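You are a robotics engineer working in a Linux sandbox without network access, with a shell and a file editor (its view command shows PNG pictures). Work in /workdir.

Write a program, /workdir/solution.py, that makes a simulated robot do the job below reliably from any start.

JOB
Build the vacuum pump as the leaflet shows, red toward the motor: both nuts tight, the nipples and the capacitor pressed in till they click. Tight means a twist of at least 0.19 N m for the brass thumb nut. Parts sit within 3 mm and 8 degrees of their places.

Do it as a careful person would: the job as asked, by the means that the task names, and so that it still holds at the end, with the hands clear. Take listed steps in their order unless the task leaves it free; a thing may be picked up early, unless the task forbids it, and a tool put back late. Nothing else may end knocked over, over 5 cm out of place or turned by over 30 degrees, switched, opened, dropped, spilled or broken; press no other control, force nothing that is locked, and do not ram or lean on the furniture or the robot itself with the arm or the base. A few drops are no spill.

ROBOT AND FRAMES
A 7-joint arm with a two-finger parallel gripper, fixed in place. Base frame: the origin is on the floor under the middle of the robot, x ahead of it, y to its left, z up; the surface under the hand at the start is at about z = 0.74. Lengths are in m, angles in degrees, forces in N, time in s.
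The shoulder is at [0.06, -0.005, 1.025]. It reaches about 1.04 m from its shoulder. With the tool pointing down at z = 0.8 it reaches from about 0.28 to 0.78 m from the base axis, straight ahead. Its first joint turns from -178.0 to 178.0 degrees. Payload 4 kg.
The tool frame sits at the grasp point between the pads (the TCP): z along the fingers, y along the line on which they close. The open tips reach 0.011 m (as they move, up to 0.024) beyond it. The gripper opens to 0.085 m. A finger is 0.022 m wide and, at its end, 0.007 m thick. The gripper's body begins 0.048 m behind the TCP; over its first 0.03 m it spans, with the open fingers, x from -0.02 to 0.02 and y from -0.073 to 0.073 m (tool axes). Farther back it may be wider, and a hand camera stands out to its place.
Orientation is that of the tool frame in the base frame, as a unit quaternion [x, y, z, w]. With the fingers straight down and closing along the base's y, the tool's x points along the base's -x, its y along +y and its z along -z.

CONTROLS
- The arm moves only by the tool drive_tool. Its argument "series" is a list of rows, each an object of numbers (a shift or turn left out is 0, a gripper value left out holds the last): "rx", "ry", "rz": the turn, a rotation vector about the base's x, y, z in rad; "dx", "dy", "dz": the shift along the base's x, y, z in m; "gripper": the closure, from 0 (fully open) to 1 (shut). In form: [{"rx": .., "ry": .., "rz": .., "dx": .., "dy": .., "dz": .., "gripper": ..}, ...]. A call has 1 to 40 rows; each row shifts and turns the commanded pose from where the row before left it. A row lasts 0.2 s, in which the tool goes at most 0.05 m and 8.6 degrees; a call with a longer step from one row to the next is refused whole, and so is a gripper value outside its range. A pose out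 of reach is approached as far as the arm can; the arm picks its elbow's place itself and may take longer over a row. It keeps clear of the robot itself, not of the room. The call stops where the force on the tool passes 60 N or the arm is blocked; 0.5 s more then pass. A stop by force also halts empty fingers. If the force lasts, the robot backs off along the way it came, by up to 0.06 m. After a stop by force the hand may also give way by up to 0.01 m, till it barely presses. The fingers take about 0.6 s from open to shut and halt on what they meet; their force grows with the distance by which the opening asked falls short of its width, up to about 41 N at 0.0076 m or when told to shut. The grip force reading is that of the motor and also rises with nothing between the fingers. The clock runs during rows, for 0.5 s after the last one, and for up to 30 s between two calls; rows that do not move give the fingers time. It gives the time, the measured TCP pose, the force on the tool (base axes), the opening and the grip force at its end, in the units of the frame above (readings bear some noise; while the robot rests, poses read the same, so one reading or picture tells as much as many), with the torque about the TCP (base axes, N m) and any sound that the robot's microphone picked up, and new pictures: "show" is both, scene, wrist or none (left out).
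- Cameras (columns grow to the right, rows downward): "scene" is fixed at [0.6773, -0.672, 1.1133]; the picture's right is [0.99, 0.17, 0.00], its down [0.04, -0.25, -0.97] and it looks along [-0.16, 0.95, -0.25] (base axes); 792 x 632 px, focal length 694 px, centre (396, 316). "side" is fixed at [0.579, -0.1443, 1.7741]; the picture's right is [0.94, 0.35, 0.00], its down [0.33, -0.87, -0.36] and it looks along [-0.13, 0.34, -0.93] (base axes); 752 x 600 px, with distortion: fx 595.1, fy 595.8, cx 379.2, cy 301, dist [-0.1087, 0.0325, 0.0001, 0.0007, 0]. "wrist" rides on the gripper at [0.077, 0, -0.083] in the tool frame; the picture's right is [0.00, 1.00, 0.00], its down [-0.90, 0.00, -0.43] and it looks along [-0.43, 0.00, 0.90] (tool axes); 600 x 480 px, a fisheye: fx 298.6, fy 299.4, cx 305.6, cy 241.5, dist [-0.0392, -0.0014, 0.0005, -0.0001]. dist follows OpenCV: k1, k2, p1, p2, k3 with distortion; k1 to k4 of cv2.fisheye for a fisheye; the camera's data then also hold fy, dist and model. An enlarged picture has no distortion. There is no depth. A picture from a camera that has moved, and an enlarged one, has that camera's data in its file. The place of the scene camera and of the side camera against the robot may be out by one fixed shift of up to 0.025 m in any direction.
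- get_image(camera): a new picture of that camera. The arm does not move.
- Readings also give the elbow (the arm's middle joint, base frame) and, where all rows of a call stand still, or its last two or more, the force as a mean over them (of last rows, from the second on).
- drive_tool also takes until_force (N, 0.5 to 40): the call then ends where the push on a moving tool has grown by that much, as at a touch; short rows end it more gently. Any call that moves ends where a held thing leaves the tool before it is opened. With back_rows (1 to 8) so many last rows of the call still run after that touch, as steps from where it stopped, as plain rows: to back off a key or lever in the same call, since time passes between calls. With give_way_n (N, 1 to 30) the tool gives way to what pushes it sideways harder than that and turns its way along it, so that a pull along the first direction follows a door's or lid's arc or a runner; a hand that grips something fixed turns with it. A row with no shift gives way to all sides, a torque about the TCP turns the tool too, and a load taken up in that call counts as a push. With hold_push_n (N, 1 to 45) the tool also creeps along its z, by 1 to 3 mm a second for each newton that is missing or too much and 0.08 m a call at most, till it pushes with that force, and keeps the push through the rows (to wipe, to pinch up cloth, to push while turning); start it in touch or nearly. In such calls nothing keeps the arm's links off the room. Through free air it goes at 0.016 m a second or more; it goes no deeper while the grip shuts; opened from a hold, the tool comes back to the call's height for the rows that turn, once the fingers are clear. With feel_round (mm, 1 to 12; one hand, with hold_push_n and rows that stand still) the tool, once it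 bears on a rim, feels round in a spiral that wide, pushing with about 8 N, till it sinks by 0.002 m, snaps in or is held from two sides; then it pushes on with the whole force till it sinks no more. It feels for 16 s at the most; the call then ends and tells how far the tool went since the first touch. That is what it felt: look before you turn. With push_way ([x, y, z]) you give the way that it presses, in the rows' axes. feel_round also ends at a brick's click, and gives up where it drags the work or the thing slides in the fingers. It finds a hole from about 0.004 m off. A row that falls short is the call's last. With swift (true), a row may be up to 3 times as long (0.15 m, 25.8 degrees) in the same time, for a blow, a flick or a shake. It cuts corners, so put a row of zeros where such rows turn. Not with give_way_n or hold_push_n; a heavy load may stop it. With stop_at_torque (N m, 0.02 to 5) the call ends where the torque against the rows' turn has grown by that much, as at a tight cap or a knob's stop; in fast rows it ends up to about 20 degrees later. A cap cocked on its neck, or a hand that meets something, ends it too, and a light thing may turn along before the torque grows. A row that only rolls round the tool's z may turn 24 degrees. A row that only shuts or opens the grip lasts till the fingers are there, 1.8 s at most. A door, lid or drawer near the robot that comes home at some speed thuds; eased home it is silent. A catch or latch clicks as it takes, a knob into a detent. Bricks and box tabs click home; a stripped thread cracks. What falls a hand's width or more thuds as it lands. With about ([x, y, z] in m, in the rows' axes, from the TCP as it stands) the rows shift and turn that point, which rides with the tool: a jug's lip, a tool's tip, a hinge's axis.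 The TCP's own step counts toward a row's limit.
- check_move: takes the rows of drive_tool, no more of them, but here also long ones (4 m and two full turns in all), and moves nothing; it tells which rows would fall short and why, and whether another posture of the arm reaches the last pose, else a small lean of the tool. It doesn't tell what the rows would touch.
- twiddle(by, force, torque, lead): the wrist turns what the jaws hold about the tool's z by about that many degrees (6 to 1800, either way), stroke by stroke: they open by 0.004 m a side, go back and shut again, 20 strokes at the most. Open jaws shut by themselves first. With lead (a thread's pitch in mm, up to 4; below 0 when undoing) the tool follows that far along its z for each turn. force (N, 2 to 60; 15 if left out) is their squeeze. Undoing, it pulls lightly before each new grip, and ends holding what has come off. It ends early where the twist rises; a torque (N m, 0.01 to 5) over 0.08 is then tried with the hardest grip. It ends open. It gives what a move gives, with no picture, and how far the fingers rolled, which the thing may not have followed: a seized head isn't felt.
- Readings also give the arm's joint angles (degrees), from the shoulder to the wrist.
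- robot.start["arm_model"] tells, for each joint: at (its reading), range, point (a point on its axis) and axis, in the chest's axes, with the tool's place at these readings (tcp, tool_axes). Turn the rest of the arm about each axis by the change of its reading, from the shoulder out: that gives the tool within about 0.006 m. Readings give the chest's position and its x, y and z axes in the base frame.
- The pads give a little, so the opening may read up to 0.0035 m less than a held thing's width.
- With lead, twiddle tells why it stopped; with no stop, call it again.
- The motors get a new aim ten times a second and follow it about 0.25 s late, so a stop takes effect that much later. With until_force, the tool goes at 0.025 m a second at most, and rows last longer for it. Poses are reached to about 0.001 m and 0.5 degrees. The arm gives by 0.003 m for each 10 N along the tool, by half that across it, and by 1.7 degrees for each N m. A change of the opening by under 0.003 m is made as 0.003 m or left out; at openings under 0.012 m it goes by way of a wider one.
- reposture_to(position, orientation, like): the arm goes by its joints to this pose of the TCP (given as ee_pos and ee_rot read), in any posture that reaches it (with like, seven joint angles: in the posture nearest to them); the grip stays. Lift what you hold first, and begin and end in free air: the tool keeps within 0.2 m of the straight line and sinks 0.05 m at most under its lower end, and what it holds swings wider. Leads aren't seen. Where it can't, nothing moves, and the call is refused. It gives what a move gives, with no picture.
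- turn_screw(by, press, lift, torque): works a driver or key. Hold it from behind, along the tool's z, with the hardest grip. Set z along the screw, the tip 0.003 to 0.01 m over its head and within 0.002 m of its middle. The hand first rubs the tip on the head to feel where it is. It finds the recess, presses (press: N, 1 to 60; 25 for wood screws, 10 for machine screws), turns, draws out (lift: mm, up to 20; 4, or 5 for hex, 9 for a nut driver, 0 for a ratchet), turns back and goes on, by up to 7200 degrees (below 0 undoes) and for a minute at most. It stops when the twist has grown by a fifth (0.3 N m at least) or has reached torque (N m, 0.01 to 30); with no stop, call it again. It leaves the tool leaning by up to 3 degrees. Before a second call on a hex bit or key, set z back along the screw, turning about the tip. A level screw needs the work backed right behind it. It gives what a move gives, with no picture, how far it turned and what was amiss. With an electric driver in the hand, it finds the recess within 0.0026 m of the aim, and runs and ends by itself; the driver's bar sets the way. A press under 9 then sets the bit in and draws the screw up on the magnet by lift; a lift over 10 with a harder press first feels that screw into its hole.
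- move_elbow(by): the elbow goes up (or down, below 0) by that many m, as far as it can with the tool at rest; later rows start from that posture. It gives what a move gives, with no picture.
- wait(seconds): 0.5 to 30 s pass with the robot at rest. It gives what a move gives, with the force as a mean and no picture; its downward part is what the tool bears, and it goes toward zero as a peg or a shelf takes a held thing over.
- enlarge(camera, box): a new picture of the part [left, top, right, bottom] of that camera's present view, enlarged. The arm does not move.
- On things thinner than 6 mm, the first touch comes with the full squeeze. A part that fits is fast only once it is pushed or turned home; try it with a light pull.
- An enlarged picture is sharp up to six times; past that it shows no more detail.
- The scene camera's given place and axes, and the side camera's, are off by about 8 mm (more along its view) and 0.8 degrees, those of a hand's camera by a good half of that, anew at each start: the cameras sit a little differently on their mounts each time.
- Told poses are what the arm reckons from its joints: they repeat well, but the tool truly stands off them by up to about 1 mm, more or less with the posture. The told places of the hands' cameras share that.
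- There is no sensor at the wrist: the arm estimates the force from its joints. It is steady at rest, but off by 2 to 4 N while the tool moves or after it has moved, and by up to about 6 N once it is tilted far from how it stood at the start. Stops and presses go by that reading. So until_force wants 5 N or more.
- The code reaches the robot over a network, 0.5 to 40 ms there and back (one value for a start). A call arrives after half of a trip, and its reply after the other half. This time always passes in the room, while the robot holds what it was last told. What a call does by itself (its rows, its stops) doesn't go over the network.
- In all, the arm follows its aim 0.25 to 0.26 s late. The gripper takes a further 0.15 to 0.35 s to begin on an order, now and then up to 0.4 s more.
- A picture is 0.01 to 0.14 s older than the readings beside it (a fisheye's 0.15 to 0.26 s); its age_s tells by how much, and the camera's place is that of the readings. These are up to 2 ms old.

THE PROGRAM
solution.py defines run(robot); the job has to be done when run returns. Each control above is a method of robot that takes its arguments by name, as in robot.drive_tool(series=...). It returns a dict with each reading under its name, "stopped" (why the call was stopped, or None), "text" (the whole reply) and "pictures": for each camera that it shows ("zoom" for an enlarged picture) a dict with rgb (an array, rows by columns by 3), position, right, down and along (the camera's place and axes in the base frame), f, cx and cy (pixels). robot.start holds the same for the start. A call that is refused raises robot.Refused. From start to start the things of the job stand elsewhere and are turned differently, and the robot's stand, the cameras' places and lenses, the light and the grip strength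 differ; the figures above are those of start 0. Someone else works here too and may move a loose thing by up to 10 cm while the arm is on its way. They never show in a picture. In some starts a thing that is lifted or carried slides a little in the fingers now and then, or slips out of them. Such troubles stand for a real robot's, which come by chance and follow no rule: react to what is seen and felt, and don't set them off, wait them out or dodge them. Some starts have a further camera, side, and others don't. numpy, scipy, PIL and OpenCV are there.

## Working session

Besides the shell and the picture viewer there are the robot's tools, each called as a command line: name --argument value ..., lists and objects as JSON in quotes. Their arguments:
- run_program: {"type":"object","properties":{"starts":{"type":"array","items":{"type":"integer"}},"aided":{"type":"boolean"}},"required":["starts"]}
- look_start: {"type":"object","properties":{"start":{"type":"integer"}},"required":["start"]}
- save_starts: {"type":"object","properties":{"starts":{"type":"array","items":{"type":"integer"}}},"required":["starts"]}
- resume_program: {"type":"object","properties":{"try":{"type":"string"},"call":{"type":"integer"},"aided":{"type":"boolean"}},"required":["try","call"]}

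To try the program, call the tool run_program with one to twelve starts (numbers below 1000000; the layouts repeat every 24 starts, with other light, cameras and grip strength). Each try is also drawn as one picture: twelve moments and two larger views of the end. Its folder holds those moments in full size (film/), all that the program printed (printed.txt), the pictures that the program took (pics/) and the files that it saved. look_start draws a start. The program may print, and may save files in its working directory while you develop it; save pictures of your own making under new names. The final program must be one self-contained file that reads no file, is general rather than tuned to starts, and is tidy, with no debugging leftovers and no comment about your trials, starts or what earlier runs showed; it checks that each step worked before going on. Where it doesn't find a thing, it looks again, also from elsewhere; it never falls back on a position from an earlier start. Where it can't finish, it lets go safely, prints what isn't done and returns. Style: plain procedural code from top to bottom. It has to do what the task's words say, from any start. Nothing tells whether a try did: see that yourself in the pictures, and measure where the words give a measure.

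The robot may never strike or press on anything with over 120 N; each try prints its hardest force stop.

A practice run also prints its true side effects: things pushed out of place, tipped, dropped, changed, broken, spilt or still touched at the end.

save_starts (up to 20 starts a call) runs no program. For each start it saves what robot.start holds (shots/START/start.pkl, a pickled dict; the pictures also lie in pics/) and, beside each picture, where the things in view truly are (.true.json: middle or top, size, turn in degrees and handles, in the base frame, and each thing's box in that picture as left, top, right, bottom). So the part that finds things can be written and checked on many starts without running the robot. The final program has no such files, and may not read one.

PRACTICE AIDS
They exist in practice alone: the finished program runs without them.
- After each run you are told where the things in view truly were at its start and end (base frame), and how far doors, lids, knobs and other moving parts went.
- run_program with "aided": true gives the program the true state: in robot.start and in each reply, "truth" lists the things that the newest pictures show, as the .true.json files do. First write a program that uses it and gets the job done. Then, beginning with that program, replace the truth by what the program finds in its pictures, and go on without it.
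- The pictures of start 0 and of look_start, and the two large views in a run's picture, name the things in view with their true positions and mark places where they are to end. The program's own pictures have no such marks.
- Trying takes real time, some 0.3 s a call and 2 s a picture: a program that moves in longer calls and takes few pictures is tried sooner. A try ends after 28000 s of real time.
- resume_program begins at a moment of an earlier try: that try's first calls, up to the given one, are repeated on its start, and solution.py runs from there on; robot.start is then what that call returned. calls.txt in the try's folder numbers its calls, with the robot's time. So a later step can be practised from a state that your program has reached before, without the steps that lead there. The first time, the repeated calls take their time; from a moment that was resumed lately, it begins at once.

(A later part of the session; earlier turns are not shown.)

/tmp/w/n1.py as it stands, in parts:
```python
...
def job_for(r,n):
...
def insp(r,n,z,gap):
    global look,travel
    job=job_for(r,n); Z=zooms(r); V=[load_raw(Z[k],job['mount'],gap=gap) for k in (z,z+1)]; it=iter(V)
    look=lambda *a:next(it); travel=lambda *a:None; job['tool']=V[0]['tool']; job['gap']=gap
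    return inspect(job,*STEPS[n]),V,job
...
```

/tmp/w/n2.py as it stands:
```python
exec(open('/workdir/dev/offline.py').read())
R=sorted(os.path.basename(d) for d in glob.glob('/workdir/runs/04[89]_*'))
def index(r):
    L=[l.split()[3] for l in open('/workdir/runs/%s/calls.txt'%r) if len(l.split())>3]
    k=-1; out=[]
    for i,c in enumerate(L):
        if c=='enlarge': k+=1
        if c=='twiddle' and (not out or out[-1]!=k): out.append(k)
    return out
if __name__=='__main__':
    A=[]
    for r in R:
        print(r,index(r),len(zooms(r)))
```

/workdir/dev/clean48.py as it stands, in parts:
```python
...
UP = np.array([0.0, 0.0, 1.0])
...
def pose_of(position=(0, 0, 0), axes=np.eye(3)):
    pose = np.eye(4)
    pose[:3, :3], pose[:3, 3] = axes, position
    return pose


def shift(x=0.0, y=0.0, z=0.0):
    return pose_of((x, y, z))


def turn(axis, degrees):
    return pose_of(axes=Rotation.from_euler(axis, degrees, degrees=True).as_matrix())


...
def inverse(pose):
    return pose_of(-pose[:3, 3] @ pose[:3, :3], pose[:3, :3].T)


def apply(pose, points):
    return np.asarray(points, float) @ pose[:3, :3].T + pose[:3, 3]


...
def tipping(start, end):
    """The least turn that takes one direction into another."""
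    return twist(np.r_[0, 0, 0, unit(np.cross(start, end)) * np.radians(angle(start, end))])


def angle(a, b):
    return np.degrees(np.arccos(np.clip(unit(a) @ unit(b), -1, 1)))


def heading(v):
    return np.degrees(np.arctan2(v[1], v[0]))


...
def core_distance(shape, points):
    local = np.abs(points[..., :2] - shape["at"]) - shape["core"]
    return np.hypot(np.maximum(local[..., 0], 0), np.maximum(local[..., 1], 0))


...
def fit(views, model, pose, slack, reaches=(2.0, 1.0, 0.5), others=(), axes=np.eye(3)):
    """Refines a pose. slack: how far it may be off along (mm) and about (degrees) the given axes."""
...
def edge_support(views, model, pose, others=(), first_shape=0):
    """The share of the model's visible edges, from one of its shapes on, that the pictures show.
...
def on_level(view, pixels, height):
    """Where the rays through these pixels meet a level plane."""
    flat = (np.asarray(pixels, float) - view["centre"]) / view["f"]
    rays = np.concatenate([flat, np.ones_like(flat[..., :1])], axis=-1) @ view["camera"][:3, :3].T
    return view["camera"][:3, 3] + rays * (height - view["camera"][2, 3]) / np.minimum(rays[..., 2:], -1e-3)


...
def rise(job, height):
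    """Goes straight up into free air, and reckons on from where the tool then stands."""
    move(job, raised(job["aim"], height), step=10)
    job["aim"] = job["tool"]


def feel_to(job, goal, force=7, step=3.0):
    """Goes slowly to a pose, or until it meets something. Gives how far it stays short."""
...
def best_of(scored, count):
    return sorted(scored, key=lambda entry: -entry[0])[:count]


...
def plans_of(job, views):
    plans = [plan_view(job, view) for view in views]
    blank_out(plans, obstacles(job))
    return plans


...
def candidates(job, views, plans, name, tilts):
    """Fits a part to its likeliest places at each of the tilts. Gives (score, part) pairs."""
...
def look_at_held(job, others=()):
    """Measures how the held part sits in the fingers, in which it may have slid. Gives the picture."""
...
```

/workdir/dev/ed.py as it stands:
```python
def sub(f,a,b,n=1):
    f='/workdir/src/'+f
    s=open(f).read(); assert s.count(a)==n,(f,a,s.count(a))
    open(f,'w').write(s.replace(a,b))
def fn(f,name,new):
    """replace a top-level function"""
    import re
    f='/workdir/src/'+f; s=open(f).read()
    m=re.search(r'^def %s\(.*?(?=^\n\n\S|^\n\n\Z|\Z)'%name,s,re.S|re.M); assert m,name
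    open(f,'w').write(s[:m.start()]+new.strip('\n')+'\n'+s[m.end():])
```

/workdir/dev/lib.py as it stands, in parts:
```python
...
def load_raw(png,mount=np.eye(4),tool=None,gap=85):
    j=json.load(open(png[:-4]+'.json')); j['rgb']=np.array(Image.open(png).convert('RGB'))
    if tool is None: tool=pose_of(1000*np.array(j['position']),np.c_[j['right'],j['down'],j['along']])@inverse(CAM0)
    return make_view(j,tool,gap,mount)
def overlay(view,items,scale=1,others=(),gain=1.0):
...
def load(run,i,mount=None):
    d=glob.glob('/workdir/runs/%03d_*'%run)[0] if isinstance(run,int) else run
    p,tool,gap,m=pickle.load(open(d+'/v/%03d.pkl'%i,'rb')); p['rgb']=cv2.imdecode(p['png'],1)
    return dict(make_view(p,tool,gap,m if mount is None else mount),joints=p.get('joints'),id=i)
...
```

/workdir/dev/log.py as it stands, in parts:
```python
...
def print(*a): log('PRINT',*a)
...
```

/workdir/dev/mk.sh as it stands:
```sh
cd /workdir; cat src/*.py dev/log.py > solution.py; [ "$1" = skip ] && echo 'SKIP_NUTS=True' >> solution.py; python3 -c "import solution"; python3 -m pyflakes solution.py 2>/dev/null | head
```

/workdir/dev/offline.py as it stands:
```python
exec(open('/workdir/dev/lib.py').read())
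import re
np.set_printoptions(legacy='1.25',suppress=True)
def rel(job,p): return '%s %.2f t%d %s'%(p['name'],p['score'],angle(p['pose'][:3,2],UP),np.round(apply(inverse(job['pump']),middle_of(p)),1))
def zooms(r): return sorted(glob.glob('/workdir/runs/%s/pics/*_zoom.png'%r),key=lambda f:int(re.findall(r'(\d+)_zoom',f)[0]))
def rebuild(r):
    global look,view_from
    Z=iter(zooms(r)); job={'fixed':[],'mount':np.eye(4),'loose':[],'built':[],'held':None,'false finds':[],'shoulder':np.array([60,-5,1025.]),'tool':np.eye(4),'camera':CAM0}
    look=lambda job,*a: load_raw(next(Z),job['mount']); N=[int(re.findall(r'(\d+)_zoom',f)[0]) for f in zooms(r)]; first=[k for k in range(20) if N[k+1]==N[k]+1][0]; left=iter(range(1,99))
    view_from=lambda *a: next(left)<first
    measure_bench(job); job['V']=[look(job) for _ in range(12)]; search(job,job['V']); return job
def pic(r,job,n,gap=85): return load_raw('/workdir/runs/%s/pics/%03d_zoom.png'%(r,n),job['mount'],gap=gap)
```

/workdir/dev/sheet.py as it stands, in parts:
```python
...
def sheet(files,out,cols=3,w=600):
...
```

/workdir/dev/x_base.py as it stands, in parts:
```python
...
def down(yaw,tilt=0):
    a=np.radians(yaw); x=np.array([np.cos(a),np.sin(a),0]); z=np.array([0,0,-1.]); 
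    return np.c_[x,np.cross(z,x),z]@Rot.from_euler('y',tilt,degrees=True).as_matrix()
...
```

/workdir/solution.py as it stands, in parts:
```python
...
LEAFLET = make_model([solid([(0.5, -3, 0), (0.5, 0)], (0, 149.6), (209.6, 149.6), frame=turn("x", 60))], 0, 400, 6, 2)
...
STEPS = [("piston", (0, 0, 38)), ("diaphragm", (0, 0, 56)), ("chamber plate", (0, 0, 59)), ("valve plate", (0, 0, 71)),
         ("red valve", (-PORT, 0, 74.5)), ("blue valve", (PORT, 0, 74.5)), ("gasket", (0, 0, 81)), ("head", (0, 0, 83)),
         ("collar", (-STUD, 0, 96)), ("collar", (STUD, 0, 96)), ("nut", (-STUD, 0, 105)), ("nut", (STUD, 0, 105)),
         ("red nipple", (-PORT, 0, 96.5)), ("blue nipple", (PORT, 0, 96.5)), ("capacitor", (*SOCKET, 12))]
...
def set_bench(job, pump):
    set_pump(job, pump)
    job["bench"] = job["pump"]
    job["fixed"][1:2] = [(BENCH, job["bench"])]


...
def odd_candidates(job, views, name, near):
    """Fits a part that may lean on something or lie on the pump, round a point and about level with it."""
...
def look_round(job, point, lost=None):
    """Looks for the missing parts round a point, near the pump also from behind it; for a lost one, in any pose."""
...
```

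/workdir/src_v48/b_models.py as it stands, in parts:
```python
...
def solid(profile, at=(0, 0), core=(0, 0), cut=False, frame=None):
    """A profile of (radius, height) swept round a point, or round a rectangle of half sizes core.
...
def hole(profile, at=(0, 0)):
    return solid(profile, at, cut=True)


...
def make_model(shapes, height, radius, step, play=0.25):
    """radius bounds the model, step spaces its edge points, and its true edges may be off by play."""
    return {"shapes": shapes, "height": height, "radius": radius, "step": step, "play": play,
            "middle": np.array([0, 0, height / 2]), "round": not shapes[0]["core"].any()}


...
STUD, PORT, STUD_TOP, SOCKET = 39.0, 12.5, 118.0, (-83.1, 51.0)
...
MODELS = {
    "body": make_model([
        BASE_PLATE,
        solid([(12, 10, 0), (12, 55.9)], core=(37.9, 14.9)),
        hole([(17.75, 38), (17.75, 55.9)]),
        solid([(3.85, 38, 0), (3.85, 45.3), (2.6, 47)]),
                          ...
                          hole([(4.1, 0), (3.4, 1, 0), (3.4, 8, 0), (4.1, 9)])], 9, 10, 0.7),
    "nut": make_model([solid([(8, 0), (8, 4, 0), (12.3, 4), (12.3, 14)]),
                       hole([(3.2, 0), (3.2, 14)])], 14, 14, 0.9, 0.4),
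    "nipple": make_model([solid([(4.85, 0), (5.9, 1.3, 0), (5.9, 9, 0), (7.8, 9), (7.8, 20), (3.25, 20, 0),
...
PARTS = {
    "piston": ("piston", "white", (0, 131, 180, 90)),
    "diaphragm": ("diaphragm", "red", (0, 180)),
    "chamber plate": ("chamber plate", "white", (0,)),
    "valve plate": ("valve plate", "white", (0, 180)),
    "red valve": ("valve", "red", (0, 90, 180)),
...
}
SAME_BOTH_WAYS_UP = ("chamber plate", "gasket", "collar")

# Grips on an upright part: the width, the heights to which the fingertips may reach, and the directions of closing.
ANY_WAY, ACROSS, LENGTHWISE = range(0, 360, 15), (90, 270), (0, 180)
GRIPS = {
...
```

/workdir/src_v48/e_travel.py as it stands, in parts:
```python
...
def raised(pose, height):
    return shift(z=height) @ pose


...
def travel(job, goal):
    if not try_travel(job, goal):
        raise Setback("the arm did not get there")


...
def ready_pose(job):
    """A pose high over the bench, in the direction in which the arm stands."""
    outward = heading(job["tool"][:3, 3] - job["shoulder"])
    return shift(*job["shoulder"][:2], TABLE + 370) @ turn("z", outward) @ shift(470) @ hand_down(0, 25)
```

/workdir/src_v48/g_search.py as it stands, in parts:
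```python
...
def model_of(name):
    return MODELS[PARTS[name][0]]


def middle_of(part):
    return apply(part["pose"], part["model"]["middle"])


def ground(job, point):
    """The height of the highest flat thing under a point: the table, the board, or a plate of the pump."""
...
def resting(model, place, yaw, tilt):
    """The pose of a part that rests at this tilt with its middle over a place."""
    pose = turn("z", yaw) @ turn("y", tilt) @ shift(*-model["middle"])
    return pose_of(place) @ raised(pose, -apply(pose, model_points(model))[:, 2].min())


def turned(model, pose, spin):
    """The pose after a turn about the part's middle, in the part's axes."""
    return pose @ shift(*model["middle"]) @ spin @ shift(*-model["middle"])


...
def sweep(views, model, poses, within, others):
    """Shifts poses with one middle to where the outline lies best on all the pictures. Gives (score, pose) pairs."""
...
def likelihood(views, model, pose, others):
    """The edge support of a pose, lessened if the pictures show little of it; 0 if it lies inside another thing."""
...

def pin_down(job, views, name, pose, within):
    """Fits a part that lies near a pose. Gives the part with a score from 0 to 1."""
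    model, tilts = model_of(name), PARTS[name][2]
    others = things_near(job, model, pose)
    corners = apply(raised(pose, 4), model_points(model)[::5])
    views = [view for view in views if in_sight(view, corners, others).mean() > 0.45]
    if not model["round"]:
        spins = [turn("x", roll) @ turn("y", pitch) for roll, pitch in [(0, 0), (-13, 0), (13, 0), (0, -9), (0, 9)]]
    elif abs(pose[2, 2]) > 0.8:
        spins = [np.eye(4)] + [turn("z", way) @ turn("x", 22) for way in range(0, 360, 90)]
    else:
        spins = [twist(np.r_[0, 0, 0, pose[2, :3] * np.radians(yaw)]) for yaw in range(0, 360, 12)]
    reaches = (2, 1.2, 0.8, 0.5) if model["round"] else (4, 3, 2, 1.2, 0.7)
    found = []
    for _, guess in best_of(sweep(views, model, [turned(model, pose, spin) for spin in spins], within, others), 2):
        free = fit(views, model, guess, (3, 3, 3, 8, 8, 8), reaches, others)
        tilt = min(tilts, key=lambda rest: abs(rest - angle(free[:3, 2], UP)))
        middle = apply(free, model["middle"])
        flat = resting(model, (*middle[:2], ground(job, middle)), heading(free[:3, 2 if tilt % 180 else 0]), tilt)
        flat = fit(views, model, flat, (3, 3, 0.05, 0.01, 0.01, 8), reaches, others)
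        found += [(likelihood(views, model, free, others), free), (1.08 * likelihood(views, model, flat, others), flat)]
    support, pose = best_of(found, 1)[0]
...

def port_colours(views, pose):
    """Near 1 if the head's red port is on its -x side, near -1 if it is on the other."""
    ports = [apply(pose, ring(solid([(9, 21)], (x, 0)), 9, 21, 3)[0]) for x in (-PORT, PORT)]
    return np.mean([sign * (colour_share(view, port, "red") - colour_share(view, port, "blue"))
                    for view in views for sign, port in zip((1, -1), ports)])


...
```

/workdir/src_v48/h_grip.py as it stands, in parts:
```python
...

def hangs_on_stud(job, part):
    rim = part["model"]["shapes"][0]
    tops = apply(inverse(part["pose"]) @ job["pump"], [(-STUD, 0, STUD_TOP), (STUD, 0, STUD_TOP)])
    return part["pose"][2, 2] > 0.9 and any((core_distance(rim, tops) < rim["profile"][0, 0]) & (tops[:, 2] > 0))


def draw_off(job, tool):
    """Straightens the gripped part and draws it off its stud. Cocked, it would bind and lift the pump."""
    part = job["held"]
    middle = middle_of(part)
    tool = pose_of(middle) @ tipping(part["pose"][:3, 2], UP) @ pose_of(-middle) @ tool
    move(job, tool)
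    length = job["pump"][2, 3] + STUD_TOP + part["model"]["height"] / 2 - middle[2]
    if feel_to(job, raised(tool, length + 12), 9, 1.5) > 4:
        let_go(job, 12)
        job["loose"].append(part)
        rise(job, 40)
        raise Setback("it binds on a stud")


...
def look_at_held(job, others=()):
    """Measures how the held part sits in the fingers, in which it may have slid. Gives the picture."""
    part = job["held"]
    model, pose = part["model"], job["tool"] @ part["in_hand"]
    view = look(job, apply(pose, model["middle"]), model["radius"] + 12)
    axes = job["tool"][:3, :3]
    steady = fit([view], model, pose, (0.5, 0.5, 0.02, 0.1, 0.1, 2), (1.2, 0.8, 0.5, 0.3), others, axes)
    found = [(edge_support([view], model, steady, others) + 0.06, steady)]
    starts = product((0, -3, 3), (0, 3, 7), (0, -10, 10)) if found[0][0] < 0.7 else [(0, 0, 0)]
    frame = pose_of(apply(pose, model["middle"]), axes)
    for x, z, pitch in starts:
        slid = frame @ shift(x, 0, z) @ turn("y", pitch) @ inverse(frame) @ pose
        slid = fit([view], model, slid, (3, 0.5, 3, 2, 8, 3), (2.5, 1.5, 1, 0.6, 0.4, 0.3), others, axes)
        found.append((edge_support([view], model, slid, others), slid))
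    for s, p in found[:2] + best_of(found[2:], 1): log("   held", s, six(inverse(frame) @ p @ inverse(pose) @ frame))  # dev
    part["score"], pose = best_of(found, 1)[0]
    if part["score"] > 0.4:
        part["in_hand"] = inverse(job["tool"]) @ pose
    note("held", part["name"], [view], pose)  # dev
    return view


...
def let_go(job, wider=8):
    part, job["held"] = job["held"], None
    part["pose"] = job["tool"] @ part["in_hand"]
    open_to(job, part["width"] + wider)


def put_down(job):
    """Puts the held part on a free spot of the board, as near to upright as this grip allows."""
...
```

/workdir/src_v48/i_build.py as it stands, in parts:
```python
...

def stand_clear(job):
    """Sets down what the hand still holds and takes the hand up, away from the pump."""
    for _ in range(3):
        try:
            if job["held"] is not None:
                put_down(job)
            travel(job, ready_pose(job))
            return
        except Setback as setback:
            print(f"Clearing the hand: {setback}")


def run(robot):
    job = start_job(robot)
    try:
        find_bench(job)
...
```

```bash
cd /workdir && cat > /tmp/w/e1.py <<'E'
exec(open('/workdir/dev/ed.py').read())
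sub('b_models.py','''    "nut": make_model([solid([(8, 0), (8, 4, 0), (12.3, 4), (12.3, 14)]),
                       hole([(3.2, 0), (3.2, 14)])], 14, 14, 0.9, 0.4),''','''    "nut": make_model([solid([(12.3, 4), (12.3, 14)]), solid([(7.5, 0), (7.5, 4, 0)]),
                       hole([(4.3, 0), (3.2, 1.3, 0), (3.2, 14)])], 14, 14, 0.9, 0.4),''')
sub('g_search.py','''def pin_down(job, views, name, pose, within):
    """Fits a part that lies near a pose. Gives the part with a score from 0 to 1."""
    model, tilts = model_of(name), PARTS[name][2]
''','''def refine(job, views, name, guess, others):
    """Fits a part freely, and also as resting flat. Gives the likelier of the two as (likelihood, pose)."""
    model = model_of(name)
    reaches = (2, 1.2, 0.8, 0.5) if model["round"] else (4, 3, 2, 1.2, 0.7)
    free = fit(views, model, guess, (3, 3, 3, 8, 8, 8), reaches, others)
    tilt = min(PARTS[name][2], key=lambda rest: abs(rest - angle(free[:3, 2], UP)))
    middle = apply(free, model["middle"])
    flat = resting(model, (*middle[:2], ground(job, middle)), heading(free[:3, 2 if tilt % 180 else 0]), tilt)
    flat = fit(views, model, flat, (3, 3, 0.05, 0.01, 0.01, 8), reaches, others)
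    return best_of([(likelihood(views, model, free, others), free),
                    (1.08 * likelihood(views, model, flat, others), flat)], 1)[0]


def pin_down(job, views, name, pose, within):
    """Fits a part that lies near a pose. Gives the part with a score from 0 to 1."""
    model = model_of(name)
''')
s=open('/workdir/src/g_search.py').read()
a=s.index('    reaches = (2, 1.2, 0.8, 0.5) if model["round"] else (4, 3, 2, 1.2, 0.7)\n    found = []'); b=s.index('    if not model["round"]:\n        # All plates')
s=s[:a]+'''    guesses = best_of(sweep(views, model, [turned(model, pose, spin) for spin in spins], within, others), 2)
    support, pose = best_of([refine(job, views, name, guess, others) for _, guess in guesses], 1)[0]
    if name == "nut" and abs(pose[2, 2]) > 0.8 and hub_on_top(views, pose, others) != (pose[2, 2] < 0):
        pose = refine(job, views, name, pose @ NUT_OVER, others)[1]
'''+s[b:]
open('/workdir/src/g_search.py','w').write(s)
sub('g_search.py','''def port_colours(views, pose):''','''def hub_on_top(views, pose, others):
    """Tells if a nut that stands on one of its ends shows its hub, as it does only when it is upside down."""
    model = MODELS["nut"]
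    guesses = [pose] if pose[2, 2] < 0 else [pose @ NUT_OVER, turned(model, pose, turn("x", 180))]
    poses = [fit(views, model, guess, (2, 2, 2, 3, 3, 3), (1.2, 0.8, 0.5), others) for guess in guesses]
    return max(edge_support(views, model, pose, others, first_shape=1) for pose in poses) > 0.45


def port_colours(views, pose):''')
sub('b_models.py','''SAME_BOTH_WAYS_UP = ("chamber plate", "gasket", "collar")
''','''SAME_BOTH_WAYS_UP = ("chamber plate", "gasket", "collar")
# This turns the nut over and leaves its knurled rim where it is.
NUT_OVER = shift(z=18) @ turn("x", 180)
''')
sub('h_grip.py','''    part["score"], pose = best_of(found, 1)[0]
    if part["score"] > 0.4:
''','''    part["score"], pose = best_of(found, 1)[0]
    if part["name"] == "nut" and pose[2, 2] > 0.8 and hub_on_top([view], pose, others):
        pose = pose @ NUT_OVER
    if part["score"] > 0.4:
''')
fn('h_grip.py','hangs_on_stud','''def hangs_on_stud(job, part):
    rim = part["model"]["shapes"][0]
    tops = apply(inverse(part["pose"]) @ job["pump"], [(-STUD, 0, STUD_TOP), (STUD, 0, STUD_TOP)])
    entered = tops[:, 2] > 0 if part["pose"][2, 2] > 0 else tops[:, 2] < rim["profile"][-1, 1]
    return abs(part["pose"][2, 2]) > 0.9 and any((core_distance(rim, tops) < rim["profile"][0, 0]) & entered)
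''')
sub('h_grip.py','''    middle = middle_of(part)
    tool = pose_of(middle) @ tipping(part["pose"][:3, 2], UP) @ pose_of(-middle) @ tool
''','''    middle, axis = middle_of(part), part["pose"][:3, 2]
    tool = pose_of(middle) @ tipping(axis, np.sign(axis[2]) * UP) @ pose_of(-middle) @ tool
''')
fn('i_build.py','stand_clear','''def stand_clear(job):
    """Sets down what the hand still holds, if need be right under it, and takes the hand up, away from the pump."""
    for attempt in range(4):
        try:
            if job["held"] is not None and attempt < 2:
                put_down(job)
            if job["held"] is not None:
                feel_to(job, raised(job["aim"], job["bench"][2, 3] - job["aim"][2, 3]), 8)
                let_go(job, 12)
                rise(job, 40)
            travel(job, ready_pose(job))
            return
        except Setback as setback:
            print(f"Clearing the hand: {setback}")
''')
E
python3 /tmp/w/e1.py && cat src/e_travel.py && grep -n 'shapes"\]\[0\]' src/*.py
```

```text
# ---------------------------------------------------------------- keeping clear of things

def distance_to(model, pose, points):
    """The least distance of the points from the model, holes not counted; at most 50."""
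    points = apply(inverse(pose), points)
    points = points[np.linalg.norm(points - model["middle"], axis=1) < model["radius"] + 60]
    least = 50.0
    for shape in model["shapes"]:
        if len(points) and not shape["cut"]:
            local = points if shape["frame"] is None else apply(inverse(shape["frame"]), points)
            radii, heights = shape["profile"][:, :1], shape["profile"][:, 1:2]
            out = core_distance(shape, local) - np.maximum(radii[1:], radii[:-1])
            over = np.maximum(heights[:-1] - local[:, 2], local[:, 2] - heights[1:])
            gaps = np.where((out > 0) & (over > 0), np.hypot(out, over), np.maximum(out, over))
            least = min(least, gaps.min())
    return least


def built(job, without=None):
    """The pump as far as it is built, as (model, pose) pairs."""
    return [job["fixed"][0]] + [(part["model"], part["pose"]) for part in job["built"] if part is not without]


def obstacles(job, without=None):
    """Every known thing as a (model, pose) pair."""
    parts = [part for part in job["loose"] + job["built"] if part is not without]
    return job["fixed"] + [(part["model"], part["pose"]) for part in parts]


def clearance(things, tool, points):
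    world = apply(tool, points)
    low, high = world.min(axis=0), world.max(axis=0)
    return min([distance_to(model, pose, world) for model, pose in things
                if np.linalg.norm(pose[:3, 3] - np.clip(pose[:3, 3], low, high)) < 2 * model["radius"] + 25] + [50.0])


def raised(pose, height):
    return shift(z=height) @ pose


def carried_points(job):
    """The hand's points, with those of the part that it holds."""
    part = job["held"]
    points = hand_points(job["gap"])
    return points if part is None else np.vstack([points, apply(part["in_hand"], model_points(part["model"]))])


def reposture(job, tool):
    call(job, "reposture_to", position=(tool[:3, 3] / 1000).tolist(), like=posture(job, tool).tolist(),
         orientation=Rotation.from_matrix(tool[:3, :3]).as_quat().tolist())
    job["aim"], job["still"] = tool, False


def route(job, goal):
    """Poses that swing the arm by its joints to the goal, lifted over whatever is in the way. A part is carried low."""
    start, things, points = job["aim"], obstacles(job), carried_points(job)
    first, last = posture(job, start), posture(job, goal)
    if last is None:
        raise Setback("a place is out of reach")
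    first = job["joints"] if first is None else first
    count = int(max(np.abs(last - first).max() / 7, np.linalg.norm(goal[:3, 3] - start[:3, 3]) / 28)) + 2
    path = [start] + [forward(job, joints)[0] for joints in np.linspace(first, last, count)[1:-1]] + [goal]
    heights = np.linspace(start[2, 3], goal[2, 3], count)
    if job["held"] is not None:
        heights[1:-1] = heights.min()
    for index, tool in enumerate(path):
        while clearance(things, raised(tool, heights[index] - tool[2, 3]), points) < 14:
            heights[index] += 12
    heights = np.minimum(np.maximum.accumulate(heights), np.maximum.accumulate(heights[::-1])[::-1])
    heights = np.max([heights, np.r_[heights[1:], 0] - 12, np.r_[0, heights[:-1]] - 12], axis=0)
    return [raised(tool, height - tool[2, 3]) for tool, height in zip(path, heights)] + [goal]


def try_travel(job, goal):
    """Takes the hand to a pose in free air. If the arm has wound itself up, it starts afresh from high above."""
    for _ in range(3):
        stopped = move(job, *route(job, goal), step=45 if job["held"] is None else 20)
        if abs(job["joints"][2]) > 30:
            call(job, "move_elbow", by=0.2)
        if stopped or job["joints"][5] < 0:
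            log("   UNWIND", job["joints"], posture(job, goal))  # dev
            move(job, raised(job["aim"], 60), until_force=15)
            move(job, *route(job, ready_pose(job)), step=45)
            reposture(job, ready_pose(job))
        elif arrived(job, goal):
            job["aim"] = raised(goal, job["tool"][2, 3] - goal[2, 3])
            return True
        else:
            log("   OFF", six(inverse(goal) @ job["tool"]), job["joints"])  # dev
            job["aim"] = job["tool"]
    return False


def travel(job, goal):
    if not try_travel(job, goal):
        raise Setback("the arm did not get there")


def arrived(job, goal):
    return (np.linalg.norm(goal[:3, 3] - job["tool"][:3, 3]) < 3
            and np.linalg.norm(rotation_between(job["tool"], goal)) < 0.04)


def ready_pose(job):
    """A pose high over the bench, in the direction in which the arm stands."""
    outward = heading(job["tool"][:3, 3] - job["shoulder"])
    return shift(*job["shoulder"][:2], TABLE + 370) @ turn("z", outward) @ shift(470) @ hand_down(0, 25)


src/g_search.py:15:    levels += [(model_of(name)["shapes"][0], place[2]) for name, place in STEPS[:len(job["built"])]
src/h_grip.py:16:    pose, thickness = part["pose"], part["model"]["shapes"][0]["profile"][-1, 1]
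src/h_grip.py:152:    rim = part["model"]["shapes"][0]
```

```bash
cd /workdir && cat > /tmp/w/n7.py <<'E'
__name__='x'
exec(open('/tmp/w/n1.py').read()); exec(open('/tmp/w/n2.py').read().replace("exec(open('/workdir/dev/offline.py').read())",''))
log=lambda *a:None
T=lambda p:'%.2f t%3d'%(p['score'],angle(p['pose'][:3,2],UP))
for r in R[int(sys.argv[1])::2]:
    Z=zooms(r); I0=index(r); I=[k for k in I0 if k-2 not in I0]; J=[k for k in I0 if k+2 not in I0]
    for n,k,j in zip((10,11),I,J):
        job=job_for(r,n); L=lambda i,gap=36: load_raw(Z[i],job['mount'],gap=gap); h=k-4
        V=[L(h-2),L(h-1)]; H=L(h); g=on_level(V[0],(len(V[0]['rgb'])/2,)*2,job['pump'][2,3]+7); m=MODELS['nut']
        P=[pin_down(job,V,'nut',resting(m,(*g[:2],ground(job,g)),0,t),12) for t in (0,180)]
        part=P[0]; pose=part['pose']; s=' | '.join(T(p)+' z%.1f'%(middle_of(p)[2]-job['pump'][2,3]) for p in P)
        F=L(h+1,23); up=pose if pose[2,2]>0 else turned(m,pose,turn('x',180)); part['in_hand']=inverse(H['tool']@shift(z=40))@up; part['in_hand'][1,3]=0
        job['held']=part; job['tool']=F['tool']; look=lambda *a:F; look_at_held(job); part['pose']=F['tool']@part['in_hand']
        s+=' | held '+T(part)
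        for z,gap in ((k-1,32.5),(j+1,33)):
            p=insp(r,n,z,gap)[0]; s+=' | '+('None' if p is None else '%.2f h%.1f'%(p['score'],p['height']))
        print(r[-3:],n,s,flush=True)
E
time (OMP_NUM_THREADS=1 python3 /tmp/w/n7.py 0 >/tmp/w/o0 2>&1 & OMP_NUM_THREADS=1 python3 /tmp/w/n7.py 1 > /tmp/w/o1 2>&1; wait); sort /tmp/w/o0 /tmp/w/o1
```

```text
412 10 1.01 t  0 z7.0 | 0.61 t  0 z7.0 | held 0.92 t  0 | 0.92 h6.1 | 0.89 h0.3
412 11 0.99 t  0 z6.9 | 0.64 t  0 z6.9 | held 0.97 t  0 | 0.90 h6.0 | 0.85 h0.3
413 10 0.96 t  0 z7.0 | 0.60 t  0 z7.0 | held 0.91 t  0 | 0.92 h6.2 | 0.89 h0.3
413 11 1.01 t  0 z7.0 | 0.62 t  0 z7.0 | held 0.93 t  0 | 0.87 h6.5 | 0.87 h0.3
414 10 0.99 t  0 z7.0 | 0.61 t  0 z7.0 | held 0.90 t  0 | 0.88 h6.4 | 0.89 h0.3
414 11 0.97 t  0 z6.9 | 0.63 t  0 z6.9 | held 0.92 t  0 | 0.86 h6.2 | 0.86 h0.1
415 10 1.00 t  0 z6.9 | 0.62 t  0 z6.9 | held 0.91 t  0 | 0.88 h6.2 | 0.91 h0.2
415 11 0.98 t  0 z7.0 | 0.62 t  0 z7.0 | held 0.94 t  0 | 0.88 h6.1 | 0.88 h0.2
416 10 1.02 t  0 z7.1 | 0.63 t  0 z7.1 | held 1.00 t  0 | 0.90 h6.5 | 0.89 h0.3
416 11 0.99 t  0 z7.1 | 0.61 t  0 z7.1 | held 0.96 t  0 | 0.91 h6.1 | 0.88 h0.1
417 10 0.96 t  0 z7.0 | 0.60 t  0 z7.0 | held 0.93 t  0 | 0.91 h6.3 | 0.88 h0.3
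417 11 0.92 t  0 z7.1 | 0.60 t  0 z7.1 | held 0.96 t  0 | 0.89 h5.9 | 0.85 h0.3
418 10 0.96 t  0 z7.0 | 0.57 t  0 z7.0 | held 0.88 t  0 | 0.91 h6.3 | 0.93 h0.3
418 11 0.89 t  0 z6.9 | 0.56 t  0 z6.9 | held 0.91 t  0 | 0.86 h6.2 | 0.88 h0.0
419 10 0.99 t  0 z7.0 | 0.62 t  0 z7.0 | held 0.95 t  0 | 0.88 h6.2 | 0.87 h0.2
419 11 1.01 t  0 z7.1 | 0.64 t  0 z7.1 | held 0.95 t  0 | 0.89 h6.4 | 0.88 h0.4
420 10 0.95 t  0 z6.9 | 0.60 t  0 z6.9 | held 0.91 t  0 | 0.90 h6.4 | 0.91 h0.3
420 11 0.96 t  0 z6.9 | 0.58 t  0 z6.9 | held 0.91 t  0 | 0.84 h6.4 | 0.85 h0.2
421 10 1.00 t  0 z6.9 | 0.59 t  0 z6.9 | held 0.90 t  0 | 0.86 h6.6 | 0.89 h0.2
421 11 0.85 t  0 z-3.1 | 0.54 t  0 z-3.1 | held 0.94 t  0 | 0.88 h6.5 | 0.88 h0.0
422 10 0.97 t  0 z6.9 | 0.60 t  0 z6.9 | held 0.90 t  0 | 0.85 h6.1 | 0.85 h0.3
422 11 0.95 t  0 z7.0 | 0.56 t  0 z7.0 | held 0.89 t  0 | 0.84 h5.4 | 0.85 h-0.1
423 10 0.89 t  0 z6.1 | 0.60 t  0 z6.1 | held 0.94 t  0 | 0.90 h6.3 | 0.89 h-0.1
423 11 0.78 t  0 z6.5 | 0.55 t  0 z6.5 | held 0.93 t  0 | 0.91 h5.9 | 0.85 h0.1
424 10 0.96 t  0 z7.1 | 0.59 t  0 z7.1 | held 0.92 t  0 | 0.90 h6.3 | 0.90 h0.2
424 11 0.99 t  0 z7.1 | 0.62 t  0 z7.1 | held 0.94 t  0 | 0.88 h6.3 | 0.90 h0.2
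425 10 1.01 t  0 z7.0 | 0.63 t  0 z7.0 | held 0.92 t  0 | 0.89 h6.3 | 0.89 h0.3
425 11 0.96 t  0 z7.0 | 0.60 t  0 z7.0 | held 0.92 t  0 | 0.88 h6.2 | 0.87 h0.2
426 10 1.00 t  0 z7.0 | 0.59 t  0 z7.0 | held 0.90 t  0 | 0.87 h6.5 | 0.89 h0.5
426 11 1.00 t  0 z7.1 | 0.59 t  0 z7.1 | held 0.92 t  0 | 0.87 h6.2 | 0.86 h0.2
427 10 0.98 t  0 z7.1 | 0.59 t  0 z7.1 | held 0.87 t  0 | 0.86 h6.2 | 0.87 h0.3
427 11 0.95 t  0 z7.0 | 0.59 t  0 z7.0 | held 0.94 t  0 | 0.89 h6.2 | 0.86 h0.1
428 10 0.97 t  0 z6.9 | 0.61 t  0 z6.9 | held 0.92 t  0 | 0.89 h6.2 | 0.91 h0.2
428 11 0.93 t  0 z7.0 | 0.59 t  0 z7.0 | held 0.92 t  0 | 0.88 h6.3 | 0.87 h0.2
429 10 1.00 t  0 z7.0 | 0.61 t  0 z7.0 | held 0.92 t  0 | 0.90 h6.4 | 0.90 h0.4
429 11 0.98 t  0 z7.1 | 0.60 t  0 z7.1 | held 0.94 t  0 | 0.87 h6.4 | 0.90 h-0.0
430 10 0.94 t  0 z7.0 | 0.59 t  0 z7.0 | held 0.93 t  0 | 0.88 h6.6 | 0.87 h0.2
430 11 1.00 t  0 z7.0 | 0.59 t  0 z7.0 | held 0.90 t  0 | 0.84 h6.2 | 0.85 h0.3
431 10 0.96 t  0 z7.0 | 0.58 t  0 z7.0 | held 0.89 t  0 | 0.89 h6.6 | 0.90 h0.2
431 11 0.41 t 22 z-7.5 | 0.35 t  0 z-3.0 | held 0.26 t 37 | 0.86 h6.4 | 0.88 h0.2
432 10 0.96 t  0 z7.0 | 0.56 t  0 z7.0 | held 0.92 t  0 | 0.90 h6.4 | 0.92 h0.3
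432 11 0.95 t  0 z7.1 | 0.58 t  0 z7.1 | held 0.93 t  0 | 0.87 h6.2 | 0.85 h0.2
433 10 0.99 t  0 z6.9 | 0.61 t  0 z6.9 | held 0.93 t  0 | 0.89 h6.3 | 0.91 h0.3
433 11 0.97 t  0 z6.9 | 0.63 t  0 z6.9 | held 0.92 t  0 | 0.89 h6.9 | 0.88 h0.2
434 10 0.86 t 24 z-0.2 | 0.38 t 24 z-0.0 | held 0.93 t  0 | 0.91 h6.4 | 0.88 h0.3
434 11 0.88 t179 z7.1 | 0.91 t179 z7.1 | held 0.77 t178 | 0.79 h2.2 | None
435 10 0.99 t  0 z6.9 | 0.63 t  0 z6.9 | held 0.85 t  0 | 0.88 h6.1 | 0.89 h0.0
435 11 0.98 t  0 z7.0 | 0.59 t  0 z7.0 | held 0.91 t  0 | 0.89 h6.4 | 0.87 h0.2
real	1m33.130s
user	3m2.877s
sys	0m1.498s
```

```bash
cd /workdir && cat runs/049_start431/printed.txt | head; cat > /tmp/w/n8.py <<'E'
__name__='x'
exec(open('/tmp/w/n1.py').read())
r='049_start431'; Z=zooms(r); job=job_for(r,11)
V=[load_raw(Z[i],job['mount'],gap=33) for i in (121,122)]
F=best_of(candidates(job,V,plans_of(job,V),'nut',PARTS['nut'][2]),4)
for s,p in F: print(rel(job,p))
p=F[0][1]
sheet([overlay(v,[(p['model'],p['pose'])]) for v in V]+[np.array(Image.open(Z[i]).convert('RGB')) for i in (123,124)],'/tmp/w/a.png',4,300)
E
python3 /tmp/w/n8.py; cat /tmp/w/m2.py
```

```text
blue valve: the fingers did not get round it
The pump is built.
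nut 0.42 t84 [ 176.2 -191.6    3.7]
nut 0.41 t84 [ 176.2 -191.7    3.5]
nut 0.41 t84 [ 176.2 -191.7    3.5]
nut 0.41 t0 [ 176.6 -195.1   -3. ]
import sys
exec(open('/workdir/dev/offline.py').read().replace("exec(open('/workdir/dev/lib.py').read())","exec(open('/workdir/dev/lib.py').read().replace('/workdir/src/','/workdir/%s/'))"%sys.argv[1]))
log=lambda *a:None; note=lambda *a:None
R={}
for d in sorted(glob.glob('/workdir/runs/039*')+glob.glob('/workdir/runs/040*')+glob.glob('/workdir/runs/042*')):
    r=os.path.basename(d)
    try: job=rebuild(r)
    except Exception as e: print(r,repr(e)); continue
    R[r]=[(p['name'],p['score'],middle_of(p),angle(p['pose'][:3,2],UP)) for p in job['loose']]
pickle.dump(R,open('/tmp/w/m2_%s.pkl'%sys.argv[1],'wb'))
```

View /tmp/w/a.png

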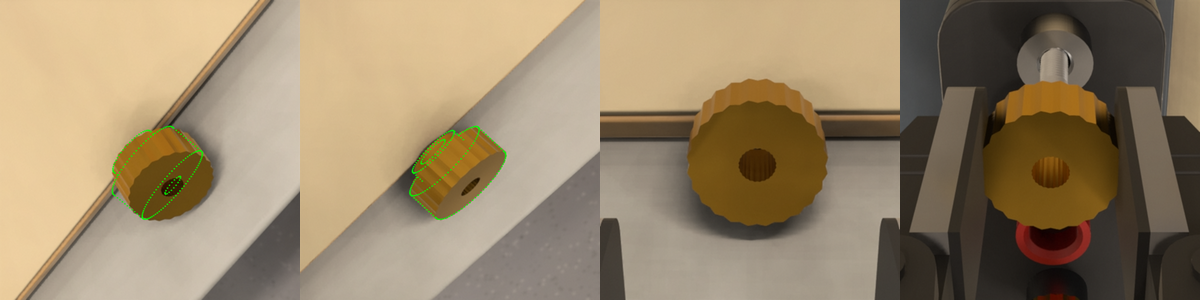

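```bash
cd /workdir && cat > /tmp/w/n9.py <<'E'
__name__='x'
exec(open('/tmp/w/n1.py').read())
r='049_start431'; Z=zooms(r); job=job_for(r,11)
V=[load_raw(Z[i],job['mount'],gap=33) for i in (121,122)]
for s,p in best_of(odd_candidates(job,V,'nut',apply(job['pump'],(176,-192,2))),2): print(rel(job,p))
L=[l for l in open('/workdir/runs/049_start434/calls.txt') if 'enlarge' in l]; print(L[113:118])
pump,mount,leaf=pickle.load(open('/tmp/w/job_049_start434.pkl','rb'))
open('/tmp/w/hook.py','w').write('''
_bs=build_step
def find_bench(job):
    pump=np.array(%r); job['mount']=np.array(%r); set_bench(job,pump); job['fixed'].append((LEAFLET,np.array(%r)))
    job['built']=[{'name':a,'model':model_of(a),'pose':pump@shift(*p)} for a,p in STEPS[:11]]
    look_round(job,job['tool'][:3,3]+job['tool'][:3,2]*250)
def build_step(job,name,place):
    if STEPS.index((name,place))==11: _bs(job,name,place)
'''%(pump.tolist(),mount.tolist(),leaf.tolist()))
E
python3 /tmp/w/n9.py; sh dev/mk.sh; cat /tmp/w/hook.py >> solution.py; python3 -c "import solution"; cp /tmp/w/m2_src.pkl /tmp/w/m2_old.pkl
```

```text
nut 0.90 t52 [ 176.4 -193.3    0.8]
nut 0.88 t52 [ 176.4 -193.3    0.8]
['436 809.1 s enlarge\n', '446 824.6 s enlarge\n', '449 827.7 s enlarge\n', '452 831.9 s enlarge\n', '455 834.5 s enlarge\n']
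```

```bash
cd /workdir && python3 - <<'E'
import pickle
N=pickle.load(open('/tmp/w/nuts0.pkl','rb'))
p=[e for e in N if e[:3]==('049_start434',11,'close')][0][5][:3,3]
s=open('/tmp/w/hook.py').read().replace("job['tool'][:3,3]+job['tool'][:3,2]*250","np.array(%r)"%(p+(20,20,0)).round().tolist())
open('/tmp/w/hook.py','w').write(s); print(p)
E
sh dev/mk.sh; cat /tmp/w/hook.py >> solution.py; python3 -c "import solution"
```

```text
[745.38461531 204.62089886 745.75083375]
```

resume_program --try "049_start434" --call 445 --aided true

```text
start 434: the program ran to its end; ended at 825 s after 0 calls; force stops 0; side effects: none; picture: runs/050_start434/film.png
truly, at the start (base frame, m): piston middle [0.423, 0.414, 0.759], turned 131.0 degrees; diaphragm middle [0.221, 0.491, 0.757], turned 178.0 degrees; chamber plate middle [0.449, 0.662, 0.753], turned -112.0 degrees; valve plate middle [0.26, 0.363, 0.755], turned -50.0 degrees; red valve middle [0.421, 0.31, 0.757], turned -123.0 degrees; blue valve middle [0.499, 0.26, 0.757], turned 80.0 degrees; pump gasket middle [0.455, 0.515, 0.759], turned -45.0 degrees; pump head middle [0.757, 0.178, 0.76], turned 140.0 degrees; steel collar middle [0.85, 0.106, 0.754], turned 53.0 degrees; steel collar middle [0.728, 0.083, 0.754], turned -174.0 degrees; brass thumb nut middle [0.567, 0.037, 0.749], turned 75.0 degrees; brass thumb nut middle [0.875, 0.167, 0.757], turned -85.0 degrees; red hose nipple middle [0.687, 0.17, 0.758], turned 61.0 degrees; blue hose nipple middle [0.661, 0.08, 0.758], turned 57.0 degrees; motor capacitor middle [0.787, 0.069, 0.763], turned 133.0 degrees
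truly, at the end (base frame, m): piston middle [0.565, 0.313, 0.797], turned 39.0 degrees; diaphragm middle [0.565, 0.313, 0.813], turned 135.0 degrees; chamber plate middle [0.565, 0.313, 0.815], turned 135.0 degrees; valve plate middle [0.565, 0.313, 0.826], turned 135.0 degrees; red valve middle [0.556, 0.322, 0.832], turned 146.0 degrees; blue valve middle [0.574, 0.304, 0.832], turned 7.0 degrees; pump gasket middle [0.564, 0.314, 0.832], turned 135.0 degrees; pump head middle [0.565, 0.314, 0.844], turned -45.0 degrees; steel collar middle [0.592, 0.286, 0.851], turned 8.0 degrees; steel collar middle [0.537, 0.342, 0.851], turned 141.0 degrees; brass thumb nut middle [0.537, 0.341, 0.862], turned -58.0 degrees; brass thumb nut middle [0.746, 0.205, 0.757], turned -139.0 degrees; red hose nipple middle [0.687, 0.17, 0.758], turned 61.0 degrees; blue hose nipple middle [0.661, 0.08, 0.758], turned 57.0 degrees; motor capacitor middle [0.787, 0.069, 0.763], turned 133.0 degrees; pump body middle [0.551, 0.349, 0.809], turned -45.0 degrees
```

```bash
cd /workdir; ls runs/050_start434; cat runs/050_start434/log.txt runs/050_start434/printed.txt 2>/dev/null | tail -20
```

```text
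calls.txt
film
film.png
log.txt
printed.txt
solution.py
[0 c1 v0] CRASH Traceback (most recent call last):
  File "solution.py", line 2154, in run
    try: _run(robot)
         ~~~~^^^^^^^
  File "solution.py", line 2108, in run
    job = start_job(robot)
  File "solution.py", line 2223, in start_job
    return _sj(robot)
  File "solution.py", line 741, in start_job
    start, lens = robot.start, robot.start["pictures"]["wrist"]
                               ~~~~~~~~~~~~~~~~~~~~~~~^^^^^^^^^
KeyError: 'wrist'

[0 c1 v0] END real 1870
```

save_starts --starts '[434]'

```text
shots/434: start.pkl, pics/000_scene.true.json, pics/000_wrist.true.json, pics/000_side.true.json
```

```bash
cd /workdir && python3 - <<'E'
import pickle,numpy as np
s=pickle.load(open('shots/434/start.pkl','rb'))
am={k:np.asarray(v).tolist() for k,v in s['arm_model'].items()}
open('/tmp/w/hook.py','a').write('''
class _R:
    def __init__(s,r):
        s._r=r; w=dict(r.wait(seconds=1)); w['pictures']=r.get_image(camera='wrist')['pictures']; w['arm_model']=%r
        w.setdefault('chest position',%r); w.setdefault('chest axes',%r); s.start=w
    def __getattr__(s,k): return getattr(s._r,k)
def start_job(robot): return _sj(_R(robot))
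'''%(am,np.asarray(s['chest position']).tolist(),np.asarray(s['chest axes']).tolist()))
E
sh dev/mk.sh; cat /tmp/w/hook.py >> solution.py; python3 -c "import solution"; grep -n "def set_bench" -A8 src/f_find.py
```

```text
44:def set_bench(job, pump):
45-    set_pump(job, pump)
46-    job["bench"] = job["pump"]
47-    job["fixed"][1:2] = [(BENCH, job["bench"])]
48-
49-
50-def find_pump(job):
51-    """Finds the pump in what the camera sees from high up."""
52-    score, pump = pump_in_view(look(job, apply(job["tool"] @ job["camera"], (0, 0, 480)), 600))
```

resume_program --try "049_start434" --call 445 --aided true

```text
start 434: the program ran to its end; ended at 1154 s after 94 calls; force stops 0; side effects: none; picture: runs/052_start434/film.png
truly, at the start (base frame, m): piston middle [0.423, 0.414, 0.759], turned 131.0 degrees; diaphragm middle [0.221, 0.491, 0.757], turned 178.0 degrees; chamber plate middle [0.449, 0.662, 0.753], turned -112.0 degrees; valve plate middle [0.26, 0.363, 0.755], turned -50.0 degrees; red valve middle [0.421, 0.31, 0.757], turned -123.0 degrees; blue valve middle [0.499, 0.26, 0.757], turned 80.0 degrees; pump gasket middle [0.455, 0.515, 0.759], turned -45.0 degrees; pump head middle [0.757, 0.178, 0.76], turned 140.0 degrees; steel collar middle [0.85, 0.106, 0.754], turned 53.0 degrees; steel collar middle [0.728, 0.083, 0.754], turned -174.0 degrees; brass thumb nut middle [0.567, 0.037, 0.749], turned 75.0 degrees; brass thumb nut middle [0.875, 0.167, 0.757], turned -85.0 degrees; red hose nipple middle [0.687, 0.17, 0.758], turned 61.0 degrees; blue hose nipple middle [0.661, 0.08, 0.758], turned 57.0 degrees; motor capacitor middle [0.787, 0.069, 0.763], turned 133.0 degrees
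truly, at the end (base frame, m): diaphragm middle [0.565, 0.313, 0.813], turned 135.0 degrees; chamber plate middle [0.565, 0.313, 0.815], turned 135.0 degrees; valve plate middle [0.565, 0.313, 0.826], turned 135.0 degrees; pump gasket middle [0.565, 0.314, 0.832], turned 135.0 degrees; pump head middle [0.565, 0.313, 0.844], turned -45.0 degrees; steel collar middle [0.592, 0.285, 0.851], turned 7.0 degrees; steel collar middle [0.537, 0.342, 0.851], turned 141.0 degrees; brass thumb nut middle [0.537, 0.341, 0.862], turned -57.0 degrees; brass thumb nut middle [0.593, 0.286, 0.862], turned 173.0 degrees; red hose nipple middle [0.687, 0.17, 0.758], turned 61.0 degrees; blue hose nipple middle [0.661, 0.08, 0.758], turned 57.0 degrees; motor capacitor middle [0.787, 0.069, 0.763], turned 133.0 degrees; pump body middle [0.551, 0.349, 0.809], turned -45.0 degrees; vacuum pump board middle [0.526, 0.324, 0.749], turned -45.0 degrees
```

```bash
cd /workdir; ls runs | tail -4; grep -v "settle\|STEP\|  pump\|at grip" runs/052_start434/log.txt | cut -c1-150; python3 dev/clean.py; python3 - <<'E'
exec(open('/workdir/dev/offline.py').read())
Z=zooms('052_start434'); sheet([np.array(Image.open(z).convert('RGB')) for z in Z[2:]],'/tmp/w/a.png',6,200)
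E
```

```text
049_start434
049_start435
050_start434
052_start434
[832 c10 v3]  ROUND []
[832 c10 v3] [564.81 313.17 749.49   0.     0.   -44.97] [ 5.24  1.33 -0.42 -0.1  -0.21 -0.29] [-31.73 170.1   -4.82  -0.01  -0.    -1.14]
[848 c10 v5]    close nut 0.9 180
[848 c11 v5]  take nut [204.  51.   7.] tilt 180 slant 45 (24.5, 36.5)
[860 c11 v6]    hover 0.84 [ 0.33  0.22 -0.01]
[865 c11 v6]    gap 24.0 24.5
[873 c12 v7]    held 0.87 [-1.22 -0.21 -0.   -0.    0.01 -0.57]
[873 c12 v7]    held 0.82 [-0.91 -0.2  -0.39 -0.21 -0.11 -0.47]
[876 c12 v7]    put down [122.51 -55.67  16.1  -78.2  -45.92 -22.92] [-3.1  0.9  0. ]
[888 c13 v9]    close nut 0.88 90
[888 c13 v9]  take nut [124. -49.  12.] tilt 90 slant 15 (24.5, 36.5)
[894 c14 v10]    hover 0.84 [0.09 0.32 0.01]
[898 c14 v10]    gap 24.8 24.5
[906 c14 v11]    held 0.92 [-0.41 -0.84  0.    0.    0.    0.87]
[906 c14 v11]    held 0.85 [-0.97 -0.81  0.72  0.03  0.41  0.27]
[909 c14 v11]    put down [122.26 -50.25   4.95 -19.9    8.7  133.07] [-2.6  3.3  1.2]
[920 c15 v13]    close nut 0.96 0
[920 c15 v13]  take nut [122. -51.   7.] tilt 0 slant 0 (24.5, 36.5)
[925 c15 v14]    hover 0.94 [ 0.13 -0.02  0.01]
[928 c15 v14]    gap 24.5 24.5
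[936 c15 v15]    held 0.91 [ 0.03 -0.12  0.   -0.01 -0.    0.  ]
[936 c15 v15]    held 0.86 [-0.27 -0.08  0.33 -0.47 -0.05  0.  ]
[942 c16 v16]    down [0.26 0.2  6.27] [ 1.6 -0.8  0.8]
[946 c18 v18]    inspect 0.86 0.86 [ 0.11  0.16  6.24 -0.13 -0.13  0.  ]
[1014 c18 v18]    twiddle 820.0 None -1.79 [ 0.6 -2.4  0.1]
[1084 c18 v18]    twiddle 1720.0 None -4.39 [ 0.4 -0.4  0. ]
[1145 c18 v18]   STOP the twist at the wrist rose to the torque asked for | None [ 0.1 -0.8  0.3]
[1145 c18 v18]    twiddle 2217.0 the twist at the wrist rose to the torque asked for -6.39 [ 0.1 -0.8  0.3]
[1149 c20 v20]    inspect 0.86 0.86 [ 0.1   0.07  0.16  0.06 -0.2   0.  ]
[1154 c20 v20] PRINT Not done: red nipple, blue nipple, capacitor
[1154 c20 v20] END real 1028
unused top: ['run']
2080 lines; longest 120 ; over 125: []
```

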